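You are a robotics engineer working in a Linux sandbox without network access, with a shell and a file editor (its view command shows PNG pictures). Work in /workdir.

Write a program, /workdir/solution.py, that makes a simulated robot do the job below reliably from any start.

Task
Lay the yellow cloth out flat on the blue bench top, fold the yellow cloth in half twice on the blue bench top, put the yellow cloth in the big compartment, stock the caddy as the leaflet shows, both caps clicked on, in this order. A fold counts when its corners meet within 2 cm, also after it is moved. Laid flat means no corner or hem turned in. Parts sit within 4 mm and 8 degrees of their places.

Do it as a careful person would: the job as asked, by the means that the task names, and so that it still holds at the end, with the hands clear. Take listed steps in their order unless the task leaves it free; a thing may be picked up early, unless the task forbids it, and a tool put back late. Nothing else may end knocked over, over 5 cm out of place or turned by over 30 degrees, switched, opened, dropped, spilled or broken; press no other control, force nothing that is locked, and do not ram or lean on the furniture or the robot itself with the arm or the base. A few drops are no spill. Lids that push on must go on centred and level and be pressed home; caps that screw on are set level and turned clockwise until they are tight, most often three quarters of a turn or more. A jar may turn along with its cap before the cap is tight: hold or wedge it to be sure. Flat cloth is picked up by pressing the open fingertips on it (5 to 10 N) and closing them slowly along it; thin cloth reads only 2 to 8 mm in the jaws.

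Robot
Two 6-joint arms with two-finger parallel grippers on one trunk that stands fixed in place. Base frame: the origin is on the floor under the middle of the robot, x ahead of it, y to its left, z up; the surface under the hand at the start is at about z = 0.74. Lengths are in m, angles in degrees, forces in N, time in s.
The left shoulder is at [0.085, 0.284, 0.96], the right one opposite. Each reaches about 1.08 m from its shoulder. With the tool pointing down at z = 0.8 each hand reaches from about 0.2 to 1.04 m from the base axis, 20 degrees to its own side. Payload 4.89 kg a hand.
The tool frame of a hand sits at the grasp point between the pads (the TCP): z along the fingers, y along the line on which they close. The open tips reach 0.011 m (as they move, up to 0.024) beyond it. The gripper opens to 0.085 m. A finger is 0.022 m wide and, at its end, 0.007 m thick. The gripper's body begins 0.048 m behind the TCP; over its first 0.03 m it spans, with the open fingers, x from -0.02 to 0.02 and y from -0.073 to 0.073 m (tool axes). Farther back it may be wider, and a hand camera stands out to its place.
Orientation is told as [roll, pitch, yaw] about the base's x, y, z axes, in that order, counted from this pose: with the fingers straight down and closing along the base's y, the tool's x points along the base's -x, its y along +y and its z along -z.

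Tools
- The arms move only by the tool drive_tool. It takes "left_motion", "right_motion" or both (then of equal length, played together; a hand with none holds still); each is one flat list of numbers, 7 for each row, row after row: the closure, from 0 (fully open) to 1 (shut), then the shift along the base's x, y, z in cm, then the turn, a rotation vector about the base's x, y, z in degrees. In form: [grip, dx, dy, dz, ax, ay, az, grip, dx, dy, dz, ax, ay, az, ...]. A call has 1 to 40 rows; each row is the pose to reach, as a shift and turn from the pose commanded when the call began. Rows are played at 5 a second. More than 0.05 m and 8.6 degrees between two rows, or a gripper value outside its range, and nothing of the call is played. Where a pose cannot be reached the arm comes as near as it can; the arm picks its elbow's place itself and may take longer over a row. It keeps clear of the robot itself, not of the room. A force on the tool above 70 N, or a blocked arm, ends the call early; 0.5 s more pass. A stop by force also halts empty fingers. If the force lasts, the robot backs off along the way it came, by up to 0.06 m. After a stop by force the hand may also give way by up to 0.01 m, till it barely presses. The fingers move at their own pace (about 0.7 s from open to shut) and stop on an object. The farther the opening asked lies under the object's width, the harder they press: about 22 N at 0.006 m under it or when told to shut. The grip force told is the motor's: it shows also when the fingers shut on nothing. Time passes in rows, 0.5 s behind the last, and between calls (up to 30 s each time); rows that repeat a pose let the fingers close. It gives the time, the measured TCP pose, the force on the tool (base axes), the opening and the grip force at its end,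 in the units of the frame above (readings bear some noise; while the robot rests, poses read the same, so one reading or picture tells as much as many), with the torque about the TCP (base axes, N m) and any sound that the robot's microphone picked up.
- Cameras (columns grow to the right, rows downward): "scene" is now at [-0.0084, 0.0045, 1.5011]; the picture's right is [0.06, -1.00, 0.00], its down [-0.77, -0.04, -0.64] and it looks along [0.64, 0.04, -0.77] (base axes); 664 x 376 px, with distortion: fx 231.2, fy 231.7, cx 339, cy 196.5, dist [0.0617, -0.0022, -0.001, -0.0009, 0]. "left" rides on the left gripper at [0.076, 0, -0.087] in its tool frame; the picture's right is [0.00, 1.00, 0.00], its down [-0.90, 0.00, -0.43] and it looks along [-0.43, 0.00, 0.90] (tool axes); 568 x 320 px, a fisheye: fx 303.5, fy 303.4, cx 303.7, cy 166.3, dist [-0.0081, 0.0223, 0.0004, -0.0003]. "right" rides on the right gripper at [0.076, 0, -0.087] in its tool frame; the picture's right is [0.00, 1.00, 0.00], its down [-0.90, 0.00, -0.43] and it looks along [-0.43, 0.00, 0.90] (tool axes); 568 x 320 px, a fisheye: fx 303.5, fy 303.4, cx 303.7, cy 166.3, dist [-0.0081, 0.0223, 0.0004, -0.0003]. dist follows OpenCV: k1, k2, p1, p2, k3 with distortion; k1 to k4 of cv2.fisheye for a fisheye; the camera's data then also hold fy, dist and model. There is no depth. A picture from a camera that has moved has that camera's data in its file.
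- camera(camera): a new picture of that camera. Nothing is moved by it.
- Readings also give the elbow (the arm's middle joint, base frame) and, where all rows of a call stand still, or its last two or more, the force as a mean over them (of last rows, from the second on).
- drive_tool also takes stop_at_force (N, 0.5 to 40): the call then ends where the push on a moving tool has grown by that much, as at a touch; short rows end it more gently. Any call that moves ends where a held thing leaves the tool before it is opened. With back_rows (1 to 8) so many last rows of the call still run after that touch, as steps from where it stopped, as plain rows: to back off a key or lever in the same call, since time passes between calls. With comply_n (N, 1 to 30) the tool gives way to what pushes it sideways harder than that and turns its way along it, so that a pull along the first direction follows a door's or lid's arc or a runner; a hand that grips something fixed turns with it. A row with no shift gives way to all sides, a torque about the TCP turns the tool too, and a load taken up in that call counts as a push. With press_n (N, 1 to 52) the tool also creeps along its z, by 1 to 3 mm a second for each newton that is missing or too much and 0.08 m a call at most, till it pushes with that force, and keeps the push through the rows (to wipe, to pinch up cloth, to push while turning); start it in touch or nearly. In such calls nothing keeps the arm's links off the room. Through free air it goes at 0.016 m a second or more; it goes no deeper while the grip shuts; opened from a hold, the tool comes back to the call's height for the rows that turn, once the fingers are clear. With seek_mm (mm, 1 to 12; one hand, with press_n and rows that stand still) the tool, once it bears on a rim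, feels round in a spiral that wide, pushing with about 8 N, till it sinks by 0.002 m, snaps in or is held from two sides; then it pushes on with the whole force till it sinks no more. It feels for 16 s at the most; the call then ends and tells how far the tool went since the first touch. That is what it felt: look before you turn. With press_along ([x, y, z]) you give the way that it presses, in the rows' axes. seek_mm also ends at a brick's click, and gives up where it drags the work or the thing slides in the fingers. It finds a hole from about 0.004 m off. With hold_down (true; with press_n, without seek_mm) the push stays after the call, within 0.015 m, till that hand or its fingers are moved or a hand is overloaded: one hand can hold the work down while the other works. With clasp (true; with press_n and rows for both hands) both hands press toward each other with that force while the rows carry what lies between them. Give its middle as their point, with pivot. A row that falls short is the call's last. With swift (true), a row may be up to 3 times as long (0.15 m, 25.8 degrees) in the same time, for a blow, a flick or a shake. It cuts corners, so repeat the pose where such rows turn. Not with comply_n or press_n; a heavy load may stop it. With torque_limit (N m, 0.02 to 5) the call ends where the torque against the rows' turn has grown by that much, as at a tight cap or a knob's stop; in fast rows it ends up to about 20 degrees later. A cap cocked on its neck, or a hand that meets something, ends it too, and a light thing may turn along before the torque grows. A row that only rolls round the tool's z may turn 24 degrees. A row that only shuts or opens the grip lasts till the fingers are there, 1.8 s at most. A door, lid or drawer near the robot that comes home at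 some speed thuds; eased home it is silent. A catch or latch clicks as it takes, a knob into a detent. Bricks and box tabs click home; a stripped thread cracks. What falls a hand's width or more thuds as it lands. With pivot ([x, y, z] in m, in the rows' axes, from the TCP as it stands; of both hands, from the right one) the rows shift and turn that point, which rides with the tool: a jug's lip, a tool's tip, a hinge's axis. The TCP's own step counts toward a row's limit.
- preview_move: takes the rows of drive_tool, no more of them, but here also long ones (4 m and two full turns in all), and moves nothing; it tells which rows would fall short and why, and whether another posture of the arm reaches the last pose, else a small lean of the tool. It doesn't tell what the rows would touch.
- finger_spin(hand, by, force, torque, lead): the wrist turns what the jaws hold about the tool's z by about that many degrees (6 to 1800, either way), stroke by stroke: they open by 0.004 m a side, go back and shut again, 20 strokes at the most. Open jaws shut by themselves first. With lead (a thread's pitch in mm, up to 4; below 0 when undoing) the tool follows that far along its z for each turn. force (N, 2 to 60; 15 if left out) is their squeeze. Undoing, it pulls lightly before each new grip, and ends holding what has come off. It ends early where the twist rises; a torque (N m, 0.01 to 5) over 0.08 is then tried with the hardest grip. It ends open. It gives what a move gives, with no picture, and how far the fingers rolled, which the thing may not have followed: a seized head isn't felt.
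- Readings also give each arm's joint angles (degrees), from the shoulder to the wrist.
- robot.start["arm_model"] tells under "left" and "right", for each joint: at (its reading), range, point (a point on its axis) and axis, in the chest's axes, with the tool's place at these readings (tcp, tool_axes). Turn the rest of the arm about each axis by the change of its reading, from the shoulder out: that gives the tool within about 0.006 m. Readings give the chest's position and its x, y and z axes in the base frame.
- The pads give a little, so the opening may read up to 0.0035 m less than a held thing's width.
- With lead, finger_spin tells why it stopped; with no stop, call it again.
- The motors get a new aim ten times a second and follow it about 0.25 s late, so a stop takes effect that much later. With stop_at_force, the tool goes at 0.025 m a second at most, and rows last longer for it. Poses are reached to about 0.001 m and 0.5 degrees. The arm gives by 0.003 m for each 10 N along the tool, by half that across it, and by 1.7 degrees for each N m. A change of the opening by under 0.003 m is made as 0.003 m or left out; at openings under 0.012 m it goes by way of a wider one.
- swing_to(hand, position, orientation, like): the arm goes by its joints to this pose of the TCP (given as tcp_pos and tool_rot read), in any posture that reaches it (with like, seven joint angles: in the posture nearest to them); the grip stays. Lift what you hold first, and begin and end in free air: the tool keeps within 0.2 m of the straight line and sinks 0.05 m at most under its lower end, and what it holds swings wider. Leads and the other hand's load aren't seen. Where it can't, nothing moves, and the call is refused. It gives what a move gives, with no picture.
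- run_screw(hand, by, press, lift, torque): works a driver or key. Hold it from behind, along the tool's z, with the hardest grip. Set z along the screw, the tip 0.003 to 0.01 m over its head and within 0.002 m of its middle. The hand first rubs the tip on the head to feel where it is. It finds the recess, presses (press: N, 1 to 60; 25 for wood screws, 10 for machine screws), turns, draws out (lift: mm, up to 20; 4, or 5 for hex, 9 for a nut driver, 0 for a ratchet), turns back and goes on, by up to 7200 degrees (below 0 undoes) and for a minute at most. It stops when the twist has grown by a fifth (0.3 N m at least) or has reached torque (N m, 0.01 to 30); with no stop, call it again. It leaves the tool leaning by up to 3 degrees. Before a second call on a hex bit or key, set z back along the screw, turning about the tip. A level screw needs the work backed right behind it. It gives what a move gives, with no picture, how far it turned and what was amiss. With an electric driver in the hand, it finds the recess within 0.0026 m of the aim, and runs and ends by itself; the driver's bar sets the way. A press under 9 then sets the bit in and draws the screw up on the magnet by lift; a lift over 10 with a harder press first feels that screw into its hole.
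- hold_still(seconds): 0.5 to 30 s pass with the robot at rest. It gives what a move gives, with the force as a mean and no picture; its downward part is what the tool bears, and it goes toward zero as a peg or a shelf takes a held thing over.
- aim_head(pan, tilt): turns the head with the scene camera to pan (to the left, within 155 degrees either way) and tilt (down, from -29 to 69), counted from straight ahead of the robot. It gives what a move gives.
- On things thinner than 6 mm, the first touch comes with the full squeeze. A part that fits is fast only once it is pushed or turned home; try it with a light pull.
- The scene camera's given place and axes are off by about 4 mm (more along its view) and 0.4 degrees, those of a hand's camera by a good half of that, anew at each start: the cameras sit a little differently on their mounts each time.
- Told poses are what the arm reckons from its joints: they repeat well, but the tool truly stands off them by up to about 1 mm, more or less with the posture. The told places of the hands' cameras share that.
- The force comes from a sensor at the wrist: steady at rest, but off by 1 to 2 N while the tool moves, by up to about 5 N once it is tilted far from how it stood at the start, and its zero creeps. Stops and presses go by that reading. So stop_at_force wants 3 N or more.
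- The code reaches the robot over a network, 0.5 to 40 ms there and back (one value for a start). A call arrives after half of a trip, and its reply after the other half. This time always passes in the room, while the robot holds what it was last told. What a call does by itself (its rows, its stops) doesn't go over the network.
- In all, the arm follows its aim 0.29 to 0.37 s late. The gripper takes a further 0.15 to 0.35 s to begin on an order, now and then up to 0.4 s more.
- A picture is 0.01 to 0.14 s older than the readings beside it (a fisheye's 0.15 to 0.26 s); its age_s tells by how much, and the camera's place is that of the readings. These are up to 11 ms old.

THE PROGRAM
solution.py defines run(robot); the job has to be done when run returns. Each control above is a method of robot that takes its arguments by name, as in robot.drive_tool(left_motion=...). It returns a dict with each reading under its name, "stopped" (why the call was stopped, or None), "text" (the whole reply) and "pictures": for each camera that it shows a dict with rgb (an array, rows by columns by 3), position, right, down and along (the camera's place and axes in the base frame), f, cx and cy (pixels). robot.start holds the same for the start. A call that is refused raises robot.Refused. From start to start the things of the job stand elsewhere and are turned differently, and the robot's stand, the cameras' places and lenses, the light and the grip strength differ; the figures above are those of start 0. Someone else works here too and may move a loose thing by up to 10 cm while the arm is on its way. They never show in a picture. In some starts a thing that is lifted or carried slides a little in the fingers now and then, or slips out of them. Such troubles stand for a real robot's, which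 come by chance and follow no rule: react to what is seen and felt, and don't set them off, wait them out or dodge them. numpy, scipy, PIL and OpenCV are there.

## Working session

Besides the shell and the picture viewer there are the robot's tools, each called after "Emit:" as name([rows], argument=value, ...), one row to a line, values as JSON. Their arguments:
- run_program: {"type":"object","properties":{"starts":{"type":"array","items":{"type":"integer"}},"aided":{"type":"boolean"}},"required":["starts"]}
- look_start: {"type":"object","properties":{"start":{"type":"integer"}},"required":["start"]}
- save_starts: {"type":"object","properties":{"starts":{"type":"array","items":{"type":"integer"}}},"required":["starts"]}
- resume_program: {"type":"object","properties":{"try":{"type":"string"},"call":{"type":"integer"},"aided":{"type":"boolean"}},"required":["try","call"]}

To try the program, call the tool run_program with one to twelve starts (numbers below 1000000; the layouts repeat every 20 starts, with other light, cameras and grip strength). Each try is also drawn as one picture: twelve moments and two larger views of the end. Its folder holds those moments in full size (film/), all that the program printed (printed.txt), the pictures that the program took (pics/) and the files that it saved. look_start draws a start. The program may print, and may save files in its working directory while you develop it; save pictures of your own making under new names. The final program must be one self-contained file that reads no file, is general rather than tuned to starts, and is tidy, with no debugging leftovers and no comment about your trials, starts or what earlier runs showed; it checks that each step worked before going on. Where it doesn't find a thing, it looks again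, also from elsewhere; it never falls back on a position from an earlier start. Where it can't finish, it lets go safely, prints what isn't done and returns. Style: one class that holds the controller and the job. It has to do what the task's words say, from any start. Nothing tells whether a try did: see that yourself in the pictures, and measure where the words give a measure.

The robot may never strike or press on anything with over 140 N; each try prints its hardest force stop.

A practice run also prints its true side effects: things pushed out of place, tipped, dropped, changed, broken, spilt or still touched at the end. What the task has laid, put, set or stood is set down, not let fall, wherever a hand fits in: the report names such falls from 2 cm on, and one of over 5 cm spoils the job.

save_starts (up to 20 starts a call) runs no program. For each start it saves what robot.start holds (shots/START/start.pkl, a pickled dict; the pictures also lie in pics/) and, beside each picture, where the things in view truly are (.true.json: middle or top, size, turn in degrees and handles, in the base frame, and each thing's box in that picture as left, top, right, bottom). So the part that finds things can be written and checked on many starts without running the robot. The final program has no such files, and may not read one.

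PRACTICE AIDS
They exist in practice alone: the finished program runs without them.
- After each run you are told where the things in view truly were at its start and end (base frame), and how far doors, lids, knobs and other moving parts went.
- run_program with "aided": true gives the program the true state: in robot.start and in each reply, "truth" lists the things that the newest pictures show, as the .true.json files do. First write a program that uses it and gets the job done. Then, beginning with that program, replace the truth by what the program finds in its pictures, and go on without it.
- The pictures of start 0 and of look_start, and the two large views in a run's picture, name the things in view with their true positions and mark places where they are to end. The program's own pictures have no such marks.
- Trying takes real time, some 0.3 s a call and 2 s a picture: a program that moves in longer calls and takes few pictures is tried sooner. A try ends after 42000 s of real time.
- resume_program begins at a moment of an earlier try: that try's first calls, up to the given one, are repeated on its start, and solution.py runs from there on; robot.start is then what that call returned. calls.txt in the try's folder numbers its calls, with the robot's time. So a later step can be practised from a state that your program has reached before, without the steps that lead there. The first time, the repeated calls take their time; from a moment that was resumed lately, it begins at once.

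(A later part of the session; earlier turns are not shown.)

View /workdir/tmp/a.png

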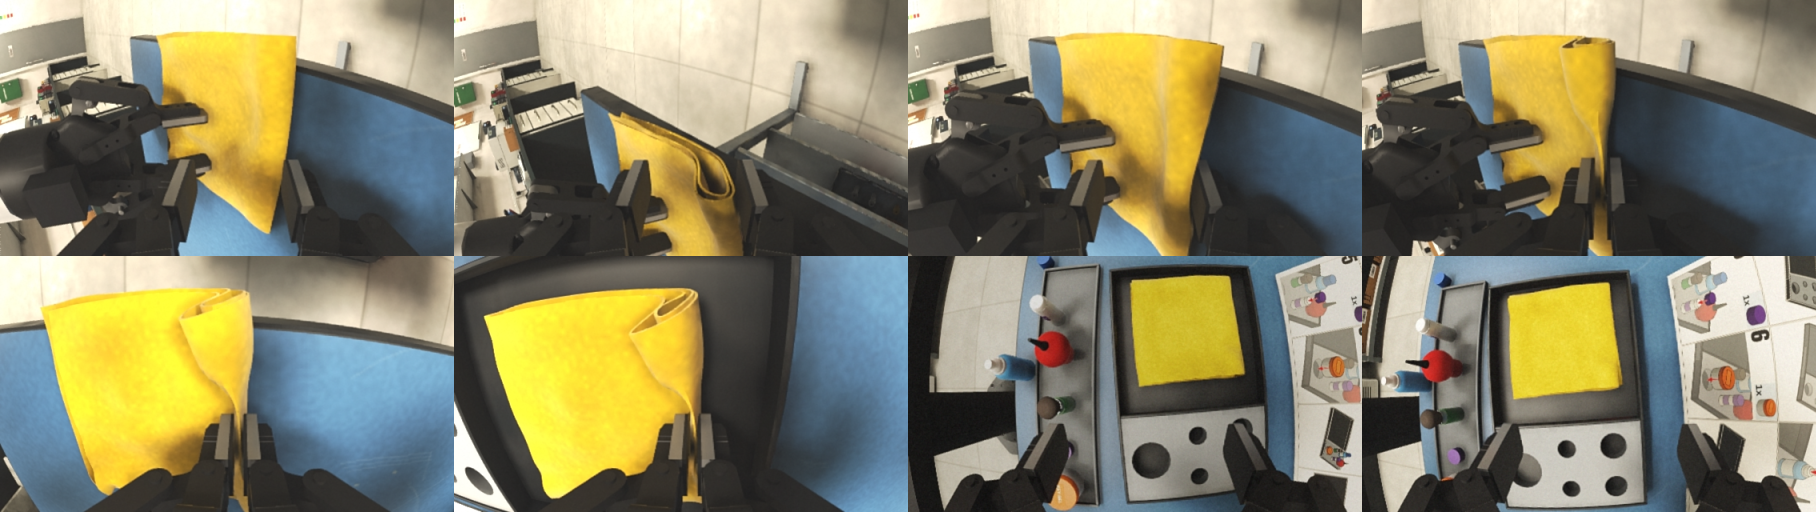

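```bash
cd /workdir && cat dev/x33.py && wc -l src/*
```

```text
def shovel(tip, facing, opening, lean=45):
    rot = leaned(yawed(heading(facing) - 90), -facing, lean)
    return tip + rot.apply([0, -opening / 2, tip_reach(max(opening, 0.011))]), rot, closure(opening if opening>.01 else 0)
def pv(j,p,stations):
    return p.r.preview_move(**{h+'_motion':j.motion(h,[(.5,*s[h][:2]) for s in stations]) for h in stations[0]})['text'][:200].replace('would fall short','').replace('the arm would meet','')
def stow2(self, cloth, p):
    corners = corners_from(cloth, way(90))
    along=unit(corners[0]-corners[1]); facing=across(along); lead=across(self.far_side())
    fold = reach_of(cloth, corners.mean(0), facing)
    shift=np.array([min(self.bench_edge-.024-corners[1][0],0),0]); log('RES shift',f3(shift*1000,0))
    rr=leaned(yawed(heading(facing)),facing,20); at=fold-.08*facing+.02*along
    P=lambda up:(*tips_at('right',xyz(at,BENCH_Z+up),rr),closure(.04))
    self.travel({'right':P(.04)},.9); self.follow({'right':P(.009)},step=.006)
    n=max(math.ceil(-shift[0]/.003),1)
    self.drive({'right':[(closure(.04),self.pos['right']+share*xyz(shift,0),self.rot['right']) for share in [0,0,0,*np.linspace(0,1,n+1),1]]},press_n=6,press_along=[0,0,-1],hold_down=True)
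    fold=fold+shift
    hem=crossing(fold,along,np.array([self.bench_edge-SCOOP_TRACK,0]),way(90))
    O=.045
    for e,y in ((.28,-.33),(.28,-.25),(.28,-.17),(.33,-.35),(.43,-.35)):
        log('RES pv',e,y,pv(self,p,[{'left':shovel(xyz((e-.017,y),BENCH_Z+up),way(97),O)} for up in (.1,.03,-.02)]))
    self.travel({'left':shovel(xyz(fold+.014*facing,BENCH_Z+.03),facing,O)},.9)
    v=self.look('left'); seen=end_seen(v,fold,facing); log('RES dragged',f3(1000*(seen-fold),1),f3(1000*(end_seen(v,fold-.045*along,facing)-fold+.045*along),1),cs(p),tips(self))
    hem=hem+seen-fold; fold=seen
    path=[xyz(hem+a*facing,BENCH_Z+up) for a,up in ((.012,.03),(.012,-.02),(-.013,-.02),(-.013,.007))]
    self.follow(*({'left':shovel(t,facing,O)} for t in path),step=.006); self.look('left'); log('RES under',cs(p))
    end=xyz(fold-.013*facing,BENCH_Z+.007)
    self.follow({'left':shovel(end,facing,O)},step=.005); self.look('left'); log('RES slid',cs(p))
    self.follow(*({'left':shovel(end+.004*UP,facing,g,40)} for g in (.035,.025,.015,.015,.006,.006)),step=.02); self.look('left'); log('RES shut',self.gap('left'),cs(p))
    self.follow({'right':(self.pos['right']+.05*UP,)},step=.01); self.park('right')
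    R=lambda f: yawed(heading(f)-90)
    start=self.tip_of('left')[:2]
    self.follow({'left':tips_at('left',xyz(start,BENCH_Z+.018),R(facing))},step=.012); self.look('left'); log('RES up',self.gap('left'),cs(p),mx(p))
    wall, middle = self.caddy[:2] - CADDY_HALF[0] * lead, placed(self.caddy, COMPARTMENT_AT)
    first, last = start - AXLE * facing, wall - (AXLE + 0.06) * lead
    track = bezier(first, first + 0.05 * facing, last - 0.06 * lead, last, count=24)
    ways = np.vstack([unit(track[2:] - track[:-2]), lead])
    bend = track[1:] + AXLE * ways
    heights = np.interp((wall - bend) @ lead, (0.06, 0.14), (CADDY_RIM + 0.035, BENCH_Z + 0.022))
    way_ = [*np.c_[bend, heights], xyz(wall + 0.05 * lead, CADDY_RIM + 0.03), xyz(middle - 0.03 * lead, CADDY_RIM + 0.015),
            xyz(middle + 0.04 * lead, CADDY_FLOOR + 0.018), xyz(middle + 0.06 * lead, CADDY_FLOOR + 0.01)]
    S=[{"left": tips_at("left", tip, R(forward))} for tip, forward in itertools.zip_longest(way_, ways, fillvalue=lead)]
    self.carry(*S, step=0.012); self.look('left'); log('RES end',self.gap('left'),cs(p),mx(p))
    self.open_and_leave(["left"], 0.024)
    self.cloth_at = middle, 0.2
def exp(j, p):
    p.show=False; restore(j,'051_start%d'%START); watch(j,p)
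    j.cloth_at=np.array([j.bench_edge+.07,j.zone[1]-.1]),.2; c=j.survey_cloth()
    stow2(j,c,p); c=j.survey_cloth(); log('RES',j.is_stowed(c),cs(p),mx(p))
   96 src/00_head.py
  253 src/10_geom.py
  210 src/20_clothvis.py
  104 src/25_caddyvis.py
  161 src/30_parts.py
  140 src/40_motion.py
  511 src/50_cloth.py
  299 src/60_stock.py
   35 src/80_job.py
    4 src/90_main.py
 1813 total
```

```bash
cd /workdir && cat src/50_cloth.py
```

```text
    # ------------------------------------------------------------ looking at the cloth

    def spot_cloth(self, view):
        """The cloth's middle and breadth, roughly, in one picture."""
        mask = cloth_mask(from_above(view, self.free_grid, BENCH_Z + 0.005), self.free_grid.step)
        if mask.sum() * self.free_grid.step ** 2 < 0.003:
            return None
        points = self.free_grid.xy[mask]
        return (points.min(0) + points.max(0)) / 2, float(np.ptp(points, axis=0).max())

    def search_cloth(self):
        """Look for the cloth with the head, then with each hand."""
        self.park(*HANDS)
        found = self.spot_cloth(self.look("scene"))
        for hand, x in itertools.product(HANDS[::-1], (0.45, 0.7)):
            found = found or self.spot_cloth(self.view_from(hand, np.array([x, 0.25 * SIDE[hand]]), 0.4))
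        return found

    def view_cloth(self, aside):
        """A picture from straight above, a little to one side, with the left hand out of the way."""
        centre, breadth = self.cloth_at
        height = float(np.clip(1.6 * breadth, SURVEY_HEIGHT, 0.5))
        rot = leaned(yawed(-90), way(90), CAMERA_TILT)
        pos = xyz(centre + height * np.array([aside, -0.21]), BENCH_Z + height) - rot.apply(CAMERA_AT)
        goals = {"right": (pos, within_reach("right", pos, rot), 0.0)}
        if self.pos["left"][1] < centre[1] + 0.35:
            goals["left"] = np.array([0.45, centre[1] + 0.45, 1.05]), yawed(0), 0.0
        self.travel(goals, 0.9)
        return self.look("right")

    def survey_cloth(self):
        """The cloth as two pictures show it; looks again from elsewhere if it isn't where it was left."""
        for _ in range(4):
            self.cloth_at = self.cloth_at or self.search_cloth()
            if self.cloth_at is None:
                return None
            first, (centre, breadth) = self.view_cloth(-0.16), self.cloth_at
            self.cloth_at = self.spot_cloth(first)
            if self.cloth_at and abs(self.cloth_at[0][1] - centre[1]) + (self.cloth_at[1] - breadth) / 2 < 0.045:
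                cloth = see_cloth([first, self.view_cloth(0.16)], self.cloth_at[0])
                if cloth:
                    return cloth
        return None

    def choose_zone(self):
        """The middle of a free piece of bench, near the robot, to lay the cloth on."""
        grid = self.free_grid
        self.free = ndimage.binary_closing(self.free, iterations=3)
        for pose in self.parts.values():
            self.free &= np.linalg.norm(grid.xy - pose[0][:2], axis=-1) > 0.04
        overhung = self.free | np.roll(self.free, -round(0.03 / grid.step), 0)
        margin = ndimage.distance_transform_cdt(np.pad(overhung, 1))[1:-1, 1:-1] * grid.step - CLOTH / 2
        worth = np.minimum(margin, 0.085) - 0.25 * np.linalg.norm(grid.xy, axis=-1)
        best = np.unravel_index(np.argmax(worth), grid.shape)
        self.zone = grid.xy[best]
        self.bench_edge = grid.xy[np.flatnonzero(~self.free[:best[0], best[1]]).max(initial=0), best[1], 0] + 0.014
        self.feel_edge()
        return margin[best] > 0

    def feel_edge(self):
        """Find the bench's near edge more exactly, by touching it with the right hand's shut fingers."""
        start = np.array([self.bench_edge - 0.036, -0.16, BENCH_Z + TIP - 0.008])
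        self.travel({"right": (start + 0.02 * UP, yawed(0), 1.0)}, 0.9)
        if self.move("right", start, step=0.004, stop_at_force=4):
            self.move("right", start + [0.04, 0, 0], step=0.0013, stop_at_force=3)
            if self.reading["stopped"]:
                self.bench_edge = self.measured("right")[0][0] + 0.011
        self.follow({"right": (start,)}, {"right": (start + 0.08 * UP,)}, step=0.02)

    # ------------------------------------------------------------ handling the cloth

    def tip_of(self, hand):
        return self.pos[hand] - TIP * self.rot[hand].apply(UP)

    def has_cloth(self, hand):
        return self.grip[hand] == 1.0 and self.gap(hand) > 0.0007

    def pinch_turns(self, grasps, turn=0.0, gather=0.0):
        """For {hand: (spot, closing direction, opening)}, rotations that keep the hands clear, also when they have
        slid together by a length and after a turn."""
        obstacles, choices, middle = self.obstacles(), {}, np.mean([spot for spot, _, _ in grasps.values()], 0)
        for hand, (spot, closing, opening) in grasps.items():
            tip, choices[hand] = xyz(spot, self.floor_at(spot) + 0.004), []
            near = obstacles[np.linalg.norm(obstacles[:, :2] - spot, axis=1) < 0.25]
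            for flip, pitch in itertools.product((-90, 90), (0, -6, 6, -12, 12, -20, 20, -27, 27)):
                wanted = yawed(heading(closing) + flip) * pitched(pitch)
                pos, rot = tips_at(hand, tip, wanted)
                wrist = wrap(heading(closing) + flip - arm_heading(hand, pos))
                cost = (pitch / 25) ** 2 + math.degrees((rot * wanted.inv()).magnitude()) / 8 + abs(wrist) / 1000
                if max(abs(wrist), abs(wrist + turn)) < 150 and (
                        len(near) == 0 or hand_clearance(near, pos, rot, opening) > 0.006):
                    choices[hand].append((cost, pos + xyz(gather * unit(middle - spot), 0), rot, opening))
        best = (3.0, None)
        for chosen in itertools.product(*choices.values()):
            cost = sum(choice[0] for choice in chosen)
            if len(chosen) == 2 and cost < best[0]:
                room = min(hand_clearance(hand_points(*a[1:], 4), *b[1:]) for a, b in (chosen, chosen[::-1]))
                cost += 40 * max(0.034 - room, 0) + 3 * (room < 0.009)
            if cost < best[0]:
                best = cost, {hand: choice[2] for hand, choice in zip(grasps, chosen)}
        return best[1]

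    def pinch_pose(self, grasp, rot, up, layers, gap=None):
        """The pose of a hand over its grasp. At a side of several layers it leans, so that the outer finger
        sweeps the bench while the inner one stays where it pins them."""
        spot, outward, opening = grasp
        floor, gap = self.floor_at(spot) + up, gap or opening
        if not layers:
            return xyz(spot, floor) + TIP * rot.apply(UP), rot
        lean = leaned(yawed(0), -outward, math.degrees(math.atan2(layers * (CLOTH_THICK + 0.0003), opening)))
        pin = xyz(spot - outward * opening / 2, floor + layers * CLOTH_THICK)
        return pin + lean.apply(xyz(outward * gap / 2, 0) + tip_reach(gap) * rot.apply(UP)), lean * rot

    def closing_rows(self, hand, grasp, rot, layers, slide):
        """Rows that slide a hand from where it stands and shut it, step by step on several layers."""
        opening, shares = grasp[2], (0, 0, 0, 0.5, 1, 1) if slide.any() else (0, 0)
        rows = [(closure(opening), self.pos[hand] + share * slide, self.rot[hand]) for share in shares]
        if not layers:
            return rows + [(1.0, *rows[-1][1:])] * 2
        gaps = np.linspace(opening, 0.0145, math.floor((opening - 0.0145) / 0.0032) + 1)
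        asked = list(np.repeat(gaps[1:], 2)) + [0] * 4
        reached = list(np.linspace(opening, gaps[-1], 2 * len(gaps) - 1)) + [0.01, 0.006, 0.006]
        grasp = grasp[0] + slide[:2], *grasp[1:]
        return rows + [(closure(ask), *self.pinch_pose(grasp, rot, 0, layers, gap)) for ask, gap in zip(asked, reached)]

    def pinch(self, grasps, rots, unmoved=None, gather=0.0, layers=0):
        """Press the open hands on the cloth, slide them inward by a length, shut them and lift them a little.

        With a survey given, the hands shut only if the cloth still lies as surveyed."""
        middle = np.mean([spot for spot, _, _ in grasps.values()], 0)
        slides = {hand: xyz(gather * (-outward if layers else unit(middle - spot)), 0) for hand, (spot, outward, _) in grasps.items()}

        def station(hands, up, opening=True):
            return {hand: (*self.pinch_pose(grasps[hand], rots[hand], up, layers), closure(grasps[hand][2]) if opening else None)
                    for hand in hands}

        if not self.travel(station(grasps, 0.05), 0.9):
            return False
        empty = list(grasps)
        for attempt in range(2):
            self.follow(station(empty, 0.015), step=0.02)
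            if not self.follow(station(empty, 0.0025 if layers else 0.004), step=0.005):
                break
            if unmoved and not attempt and any(has_moved(unmoved, self.look(hand), grasps[hand][0]) for hand in empty):
                break
            self.drive({hand: self.closing_rows(hand, grasps[hand], rots[hand], layers, slides[hand]) for hand in empty},
                       press_n=7 + 2 * attempt, press_along=[0, 0, -1])
            self.follow({hand: (self.tip_of(hand) + 0.025 * UP + TIP * rots[hand].apply(UP), rots[hand]) for hand in empty},
                        step=0.012)
            empty = [hand for hand in grasps if not self.has_cloth(hand)]
            if not empty:
                return True
            self.follow(station(empty, 0.025))
        self.follow(station(grasps, 0.01, opening=False), step=0.012)
        self.let_go(grasps)
        return False

    def let_go(self, hands, opening=0.04):
        """Open the hands and lift them clear; cloth that is still held up is first brought down on the free bench."""
        tips = {hand: self.tip_of(hand) for hand in hands}
        if any(self.has_cloth(hand) and (tip[2] > BENCH_Z + 0.04 or tip[0] < self.bench_edge + 0.03) for hand, tip in tips.items()):
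            shift = xyz(self.zone - np.mean(list(tips.values()), 0)[:2], 0)
            self.carry(*({hand: tips_at(hand, xyz(tip + share * shift, max(tip[2], 0.9)), self.rot[hand])
                          for hand, tip in tips.items()} for share in (0, 1)))
            self.carry({hand: tips_at(hand, xyz(self.tip_of(hand), BENCH_Z + 0.015), self.rot[hand]) for hand in hands})
        self.open_and_leave(hands, opening)

    def open_and_leave(self, hands, opening, onward=(0, 0)):
        self.follow({hand: (None, None, closure(opening)) for hand in hands})
        self.follow(*({hand: tips_at(hand, self.tip_of(hand) + xyz(onward, up), self.rot[hand]) for hand in hands}
                      for up in (0.01, 0.06)), step=0.015)

    def carry(self, *stations, step=0.03):
        """Follow stations with the cloth; if a hand loses it on the way, go on with the other."""
        for station in [None] + [stations[-1]] * 2:
            if self.follow(*(stations if station is None else [station]), step=step):
                return True
            if max(np.linalg.norm(self.force(hand)) for hand in stations[0]) > 15:
                break
        return False

    def swing_cloth(self, middle, line, height):
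        """Lift the held cloth and take both hands, as one, to a middle, with the left toward a heading."""
        tips, rots = {hand: self.tip_of(hand) for hand in HANDS}, dict(self.rot)
        start = (tips["left"] + tips["right"]) / 2
        turn = wrap(line - heading(tips["left"] - tips["right"]))
        stations = []
        for share in np.linspace(0, 1, 5):
            z = min(height, start[2] + 0.13 + 1.5 * share * (height - start[2]))
            centre, rot = xyz(start + share * (xyz(middle, 0) - start), z), yawed(share * turn)
            stations.append({hand: tips_at(hand, centre + xyz(rot.apply(tips[hand] - start), 0), rot * rots[hand])
                             for hand in HANDS})
        return self.carry(*stations), {hand: yawed(turn) * rots[hand] for hand in HANDS}

    def pull_taut(self):
        """Draw the hands apart till the cloth between them is straight."""
        line = unit(self.tip_of("left") - self.tip_of("right"))
        more = line * (0.37 - dist(self.tip_of("left"), self.tip_of("right"))) / 2
        self.follow({hand: (self.pos[hand] + SIDE[hand] * more,) for hand in HANDS}, step=0.0013, stop_at_force=3)
        tension = max((self.force("right") - self.force("left")) @ line / 2, 0)
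        self.follow({hand: (self.pos[hand] - SIDE[hand] * line * (0.001 + 0.0005 * tension),) for hand in HANDS})

    def lay_down(self, stations, step):
        """Lower the hanging cloth while drawing it forward, so that it trails flat behind the hands."""
        return self.carry(stations[0]) and self.carry(*stations[1:], step=step)

    def over_edge(self, end):
        """Where the cloth waits, still over the bench, before it is drawn over the near edge to a place."""
        return np.array([self.bench_edge + 0.12, end[1]])

    def edge_stations(self, ends, rots, forward, height):
        """The way out past the bench's near edge, down, and on to the hands' ends; the edge smooths what trails over it.
        Where the left wrist would meet the right arm out there, the hands lean more and keep to the left."""
        back = np.mean([end[0] for end in ends.values()]) - self.bench_edge
        for lean, aside in ((10, 0.0), (30, 0.0), (30, 0.015), (30, 0.03), (30, 0.05), (30, 0.075)):
            out = (back + 0.06, height, lean), (back + 0.06, 0.04, 30), (back, 0.018, 30)
            if self.can_follow(lay_stations(ends, rots, forward, out, aside - 0.008)):
                break
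        onward = (max(back - 0.15, 0.015), 0.015, 0), (0, 0.013, 0)
        return lay_stations(ends, rots, forward, out, aside) + lay_stations(ends, rots, forward, onward)

    def pair_ends(self, middle, line):
        half = way(line) * dist(self.tip_of("left")[:2], self.tip_of("right")[:2]) / 2
        return {hand: middle + SIDE[hand] * half for hand in HANDS}

    # ------------------------------------------------------------ laying the cloth flat

    def point_grasp(self, cloth, corner):
        """A pinch across a pointed place, short of its tip, where both fingers find cloth."""
        closing = across(corner.inward)
        for depth in np.arange(0.016 + 0.014 * (corner.odds > 0.2), 0.045, 0.002):
            spot = corner.at + depth * corner.inward
            if read_map(cloth.grid, cloth.mask, [spot + 0.024 * closing, spot - 0.024 * closing]).min() > 0.5:
                return spot, closing, 0.045
        return corner.at + 0.028 * corner.inward, closing, 0.06

    def hem_grasp(self, cloth, corner, other, outward):
        """A pinch across a straight piece of hem, near a corner but clear of its tip; None if there is no such piece."""
        line = unit(other - corner)
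        along, out = (cloth.edge - corner) @ line, (cloth.edge - corner) @ outward
        for inset in np.arange(0.03, 0.075, 0.006):
            hem = out[(np.abs(out) < 0.04) & (np.abs(along - inset) < 0.011)]
            if len(hem) and np.ptp(hem) < 0.006:
                return corner + inset * line + (hem.max() - 0.015) * outward, outward, 0.04
        return None

    def cloth_holds(self, cloth, tried, crosswise):
        """Ways to hold the cloth with both hands: their worth, the grasps, the side's outward direction, if it is a hem.

        Of a cloth that is nearly spread, the hem is preferred that is likely to be turned, as the sides next to it are short."""
< truncated lines 252-262 >
...0.3 * is_side) * (1 + 2 * hem ** 2)
            worth *= 0.15 + math.exp(-((CLOTH - apart) / 0.05) ** 2) if cloth.spread > 0.6 else min(apart, 0.24)
            worth *= (0.05 if apart > 1.05 * CLOTH else 1) * (1 + 0.3 * line[1] + 0.1 * line[0])
            worth *= 4 ** -(hem * outward @ self.laid_toward) * (0.1 + line[0] ** 2 if crosswise else 1)
            if is_side and cloth.spread > 0.93:
                worth *= math.exp((CLOTH - cloth.quad.sides[[side - 1, side - 3]].min()) / 0.006)
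            worth *= 0.4 ** sum(dist(corner.at, spot) < 0.04 for corner in (a, b) for spot in tried)
            grasps = [self.hem_grasp(cloth, one.at, other.at, outward) for one, other in ((a, b), (b, a))]
            true_hem = hem > 0.9 and abs(apart / CLOTH - 0.97) < 0.06 and min(a.odds, b.odds) > 0.25
            if all(grasps) and (true_hem or is_side and hem > 0.7 and 0.8 < apart / CLOTH < 1.06):
                yield worth * (10 if cloth.spread > 0.72 else 1.5), grasps, outward, True
            elif not is_side:
                yield worth, [self.point_grasp(cloth, corner) for corner in (a, b)], outward, False

    def choose_hold(self, cloth, tried, crosswise):
        """The best hold within reach: grasps, rotations, which way to lay the cloth the same side up, and if it is a hem.

        A hold that is crosswise to the last one opens the folds which that one kept."""
        holds = sorted(self.cloth_holds(cloth, tried, crosswise), key=lambda hold: -hold[0])
        for _, (left, right), outward, by_hem in holds[:10]:
            grasps, turn = {"left": left, "right": right}, wrap(90 - heading(left[0] - right[0]))
            on_bench = read_map(self.free_grid, self.free, [left[0], right[0]]).min() > 0.5
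            rots = on_bench and self.pinch_turns(grasps, turn, 0.0 if by_hem else GATHER)
            if rots and self.can_follow(self.route({hand: self.pinch_pose(grasps[hand], rots[hand], 0, 0) for hand in HANDS}, 0.9)):
                return grasps, rots, way(0 if way(heading(outward) + turn)[0] > 0 else 180), by_hem
        return None

    def iron(self, strokes, rots):
        """Press the shut fingertips lightly on the cloth and stroke it out, for {hand: (start, stroke)}."""
        self.follow(*({hand: (*tips_at(hand, xyz(start, BENCH_Z + up), rots[hand]), 1.0) for hand, (start, _) in strokes.items()}
                      for up in (0.04, 0.03, 0.004)), step=0.012)
        self.drive({hand: [(1.0, self.pos[hand] + share * xyz(stroke, 0), self.rot[hand])
                           for share in (0, 0, 0, 0, 0.25, 0.5, 0.75, 1)] for hand, (_, stroke) in strokes.items()},
                   press_n=4, press_along=[0, 0, -1])
        self.follow({hand: (self.pos[hand] + 0.06 * UP,) for hand in strokes}, step=0.02)

    def iron_corner(self, cloth, corner, blunt):
        """Stroke out a curled corner with the right hand."""
        outward = unit(corner - cloth.centre)
        start = corner - (blunt + 0.014) * outward
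        rots = self.pinch_turns({"right": (start, outward, 0.0)})
        if rots and self.travel({"right": (*tips_at("right", xyz(start, BENCH_Z + 0.05), rots["right"]), 1.0)}, 0.9):
            self.iron({"right": (start, (blunt + 0.018) * outward)}, rots)

    def spread_out(self, forward, by_hem):
        """Hang the pinched cloth between the hands and lay it on the free piece of bench, the held side leading."""
        path = LAY_BY_HEM if by_hem else LAY_BY_POINTS
        back, up, _ = path[0]
        end = self.zone + forward * (CLOTH / 2 - HEM_BITE)
        lifted, rots = self.swing_cloth(self.over_edge(end) if forward[0] > 0 else end - back * forward, 90, BENCH_Z + up)
        if lifted and all(map(self.has_cloth, HANDS)):
            self.pull_taut()
        ends = self.pair_ends(end, 90)
        if forward[0] < 0:
            stations = lay_stations(ends, rots, forward, path)
        elif all(map(self.has_cloth, HANDS)):
            stations = self.edge_stations(ends, rots, forward, up) + lay_stations(ends, rots, forward, path[-1:])
        else:
            stations = lay_stations(ends, rots, forward, ((end[0] - self.over_edge(end)[0], up, 0),) + path[-2:])
        laid = lifted and self.lay_down(stations, 0.02)
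        self.let_go(HANDS, 0.045)
        if laid and by_hem:
            self.iron({hand: (self.tip_of(hand)[:2] + 0.008 * forward, 0.042 * forward + [0, 0.004 * SIDE[hand]])
                       for hand in HANDS}, dict(self.rot))
        self.cloth_at, self.laid_toward = (self.zone, CLOTH + 0.03), forward

    def shake_out(self, cloth, tried):
        """Lift the cloth by one place with one hand and draw it out on the free piece of bench."""
        corners = sorted(cloth.corners, key=lambda corner: sum(dist(corner.at, spot) < 0.04 for spot in tried) - corner.odds)
        for corner in corners:
            hand = "right" if corner.at[1] < self.zone[1] + 0.3 else "left"
            grasps = {hand: self.point_grasp(cloth, corner)}
            rots = self.pinch_turns(grasps)
            if rots:
                break
        else:
            return
        tried.append(corner.at)
        if self.pinch(grasps, rots):
            self.carry({hand: tips_at(hand, xyz(self.tip_of(hand), BENCH_Z + 0.46), rots[hand])})
            self.lay_down(lay_stations({hand: self.zone - [0.13, 0]}, rots, way(180), LAY_BY_ONE_POINT), 0.02)
            self.let_go([hand])
            self.cloth_at, self.laid_toward = (self.zone + [0.05, 0], 0.4), np.zeros(2)
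            tried.clear()

    def lay_flat(self):
        """Spread the cloth again and again till it lies flat; gives its survey."""
        tried, widest, stalls, by_hems, ironed = [], 0.0, 0, 0, False
        for _ in range(LAYS):
            cloth = self.survey_cloth()
            if cloth is None or (self.zone is None and not self.choose_zone()):
                return None
            if is_flat(cloth, max(by_hems - 1, 0)):
                return cloth
            ironed = bool(curled_corners(cloth)) and not ironed
            if ironed:
                for corner in curled_corners(cloth):
                    self.iron_corner(cloth, *corner)
                continue
            crosswise = cloth.spread < min(widest + 0.03, 0.93)
            stalls = 0 if cloth.spread > min(widest + 0.06, 0.72) else stalls + 1
            widest = max(widest, cloth.spread)
            plan = self.choose_hold(cloth, tried, crosswise) if stalls < 3 else None
            if plan is None:
                self.shake_out(cloth, tried)
                widest, stalls = 0.0, 0
            elif self.pinch(*plan[:2], gather=0.0 if plan[3] else GATHER):
                self.spread_out(*plan[2:])
                by_hems += plan[3]
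                tried.clear()
            else:
                tried += [spot for spot, _, _ in plan[0].values()]
        return None

    # ------------------------------------------------------------ folding and stowing the cloth

    def overhang_spot(self):
        """Where the halved cloth's open corner is to overhang, so that the scooping hand keeps clear of the parts."""
        obstacles = self.obstacles()
        for aside in (0.11, 0.09, 0.07, 0.05):
            hem = np.array([self.bench_edge - SCOOP_TRACK, self.zone[1] + aside])
            if hand_clearance(obstacles, *scoop_pose(scoop_path(hem)[1], SCOOP_OPENING), SCOOP_OPENING) > 0.012:
                break
        return np.array([self.bench_edge - OVERHANG, hem[1]])

    def fold_once(self, cloth):
        """Lift the cloth by the middles of its left and right side, and draw it on over the bench's edge so that
        the halves lie on each other."""
        corners = corners_from(cloth, way(90))
        middles = corners[:2].mean(0), corners[2:].mean(0)
        line, forward = unit(middles[0] - middles[1]), way(STRIP_HEADING - 90)
        grasps = {hand: (middle - SIDE[hand] * 0.015 * line + 0.001 * across(line), across(line), 0.045)
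                  for hand, middle in zip(HANDS, middles)}
        rots = self.pinch_turns(grasps, wrap(STRIP_HEADING - heading(line)))
        if not (rots and self.pinch(grasps, rots, cloth)):
            return
        end, height = self.overhang_spot() - CLOTH / 2 * way(STRIP_HEADING) + TRAIL * forward, CLOTH / 2 + 0.03
        lifted, rots = self.swing_cloth(self.over_edge(end), STRIP_HEADING, BENCH_Z + height)
        if lifted and all(map(self.has_cloth, HANDS)) and self.lay_down(
                self.edge_stations(self.pair_ends(end, STRIP_HEADING), rots, forward, height), 0.012):
            self.open_and_leave(HANDS, 0.026, 0.025 * forward)
        else:
            self.let_go(HANDS)
        self.cloth_at = end - 0.06 * forward, CLOTH

    def scoop(self, hem):
        """Take both layers of an overhanging corner by their faces; tells if the right hand has them."""
        path = [{"right": (*scoop_pose(tip, SCOOP_OPENING), closure(SCOOP_OPENING))} for tip in scoop_path(hem)]
        if not (self.travel(path[0], 0.9) and self.follow(*path[1:], step=0.005, stop_at_force=8)):
            return False
        self.follow(*({"right": (*scoop_pose(scoop_path(hem)[-1], max(gap, 0.006)), closure(gap))}
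                      for gap in (0.07, 0.058, 0.046, 0.035, 0.025, 0.015, 0.015, 0, 0)), step=0.02)
        return self.gap("right") > 1.6 * CLOTH_THICK

    def unscoop(self, hem):
        path = scoop_path(hem)
        self.follow({"right": scoop_pose(path[-1], 0.006)},
                    *({"right": (*scoop_pose(tip, 0.04), closure(0.04))} for tip in (path[-1], path[-1], path[0])), step=0.01)

    def fold_again(self, cloth):
        """Take the halved cloth by both corners of its left end, and lay them on those of its right end."""
        crease = corners_from(cloth, way(90))[[0, 3]]
        outward = unit(crease[0] - crease[1])
        near = across(outward)
        ends = {hand: [reach_of(cloth, crease.mean(0) + inset * near, side * outward, 0.008) for side in (1, -1)]
                for hand, inset in (("left", 0.016), ("right", 0.105))}
        hem = crossing(ends["right"][0], near, np.array([self.bench_edge - SCOOP_TRACK, 0]), way(90))
        grasps = {"left": (ends["left"][0] + (END_OPENING / 2 - END_BITE) * outward, outward, END_OPENING)}
        rots = {hand: yawed(heading(outward) + 90 * SIDE[hand]) for hand in HANDS}
        self.travel({"left": (xyz(crease[0] + [0.06, 0.2], 1.0), rots["left"])}, 1.0)
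        scooped = self.scoop(hem)
        starts = {"right": self.tip_of("right")[:2]}
        upright = tips_at("right", xyz(starts["right"] - 0.013 * outward - 0.003 * near, BENCH_Z + 0.012), leaned(rots["right"], -near, 4))
        if not (scooped and self.follow({"right": upright}) and self.pinch(grasps, rots, layers=2)):
            self.park("left")
            self.unscoop(hem)
            return
        starts["left"] = self.tip_of("left")[:2]
        stations = [{} for _ in FOLD_ARC]
        for hand, (end, goal) in ends.items():
            length = dist(end, goal) - 2 * (end - starts[hand]) @ outward + (0.0 if hand == "left" else -0.006)
            for station, (share, up, roll, lean) in zip(stations, FOLD_ARC):
                rot = leaned(rots[hand], outward, roll) if hand == "right" else leaned(rots[hand], near, lean)
                tip = xyz(starts[hand] - share * length * outward, BENCH_Z + up + 0.012 * abs(rot.apply([0, 1, 0])[2]))
                station[hand] = tips_at(hand, tip, rot)
        if self.carry(*stations, step=0.012):
            self.open_and_leave(HANDS, 0.024, -0.035 * outward)
        else:
            self.let_go(HANDS)
        self.cloth_at = crease[1] + CLOTH / 4 * (outward + near), 0.2

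    def stow(self, cloth):
        """Draw the folded cloth by its outer fold over the caddy's wall into the big compartment.

        It is never hung up, for its inner layers would slide out."""
        corners = corners_from(cloth, way(90))
        facing, lead = unit(corners[:2].sum(0) - corners[2:].sum(0)), across(self.far_side())
        fold, rot = reach_of(cloth, corners.mean(0), facing), yawed(heading(facing) - 90)
        self.park("right")
        self.travel({"left": (*tips_at("left", xyz(fold, BENCH_Z + 0.03), rot), closure(0.06))}, 0.9)
        start = end_seen(self.look("left"), fold, facing) + (FOLD_OPENING / 2 - next(self.fold_bites)) * facing
        if not self.pinch({"left": (start, facing, FOLD_OPENING)}, {"left": rot}, cloth, FOLD_DRAW, layers=2):
            return
        if self.gap("left") < 3.2 * CLOTH_THICK:
            self.move("left", self.pos["left"] - 0.017 * UP, step=0.008)
            self.open_and_leave(["left"], FOLD_OPENING)
            return
        wall, middle = self.caddy[:2] - CADDY_HALF[0] * lead, placed(self.caddy, COMPARTMENT_AT)
        first, last = start - AXLE * facing, wall - (AXLE + 0.06) * lead
        track = bezier(first, first + 0.05 * facing, last - 0.06 * lead, last, count=24)
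        ways = np.vstack([unit(track[2:] - track[:-2]), lead])
        bend = track[1:] + AXLE * ways
        heights = np.interp((wall - bend) @ lead, (0.06, 0.14), (CADDY_RIM + 0.035, BENCH_Z + 0.022))
        tips = [*np.c_[bend, heights], xyz(wall + 0.05 * lead, CADDY_RIM + 0.03), xyz(middle - 0.03 * lead, CADDY_RIM + 0.015),
                xyz(middle + 0.04 * lead, CADDY_FLOOR + 0.018), xyz(middle + 0.062 * lead, CADDY_FLOOR + 0.01)]
        if self.carry(*({"left": tips_at("left", tip, yawed(heading(forward) - 90))}
                        for tip, forward in itertools.zip_longest(tips, ways, fillvalue=lead)), step=0.012):
            self.open_and_leave(["left"], 0.024)
        else:
            self.let_go(["left"])
        self.cloth_at = middle, 0.2

    def is_stowed(self, cloth):
        inside = np.abs(seen_from(self.caddy, cloth.edge) - COMPARTMENT_AT).max() < COMPARTMENT_HALF + 0.008
        return inside and is_quartered(cloth, raised=0.019)

    def work_on(self, cloth, step, was_ready, is_done):
        """Do a step on the cloth, again if it left the cloth as it was; gives the survey that shows it done, or None."""
        for _ in range(4):
            step(cloth)
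            cloth = self.survey_cloth()
            if cloth and is_done(cloth):
                return cloth
            if not (cloth and was_ready(cloth)):
                break
        return None

    def put_cloth_away(self):
        """Lay the cloth flat, fold it twice and stow it, from the beginning again if a fold fails; tells if it is done."""
        stages = ((self.fold_once, lambda cloth: is_flat(cloth, LAYS), is_halved), (self.fold_again, is_halved, is_quartered),
                  (self.stow, is_quartered, self.is_stowed))
        for _ in range(3):
            cloth = self.lay_flat()
            if cloth is None:
                break
            for stage in stages:
                cloth = cloth and self.work_on(cloth, *stage)
            if cloth:
                return True
        return False
```

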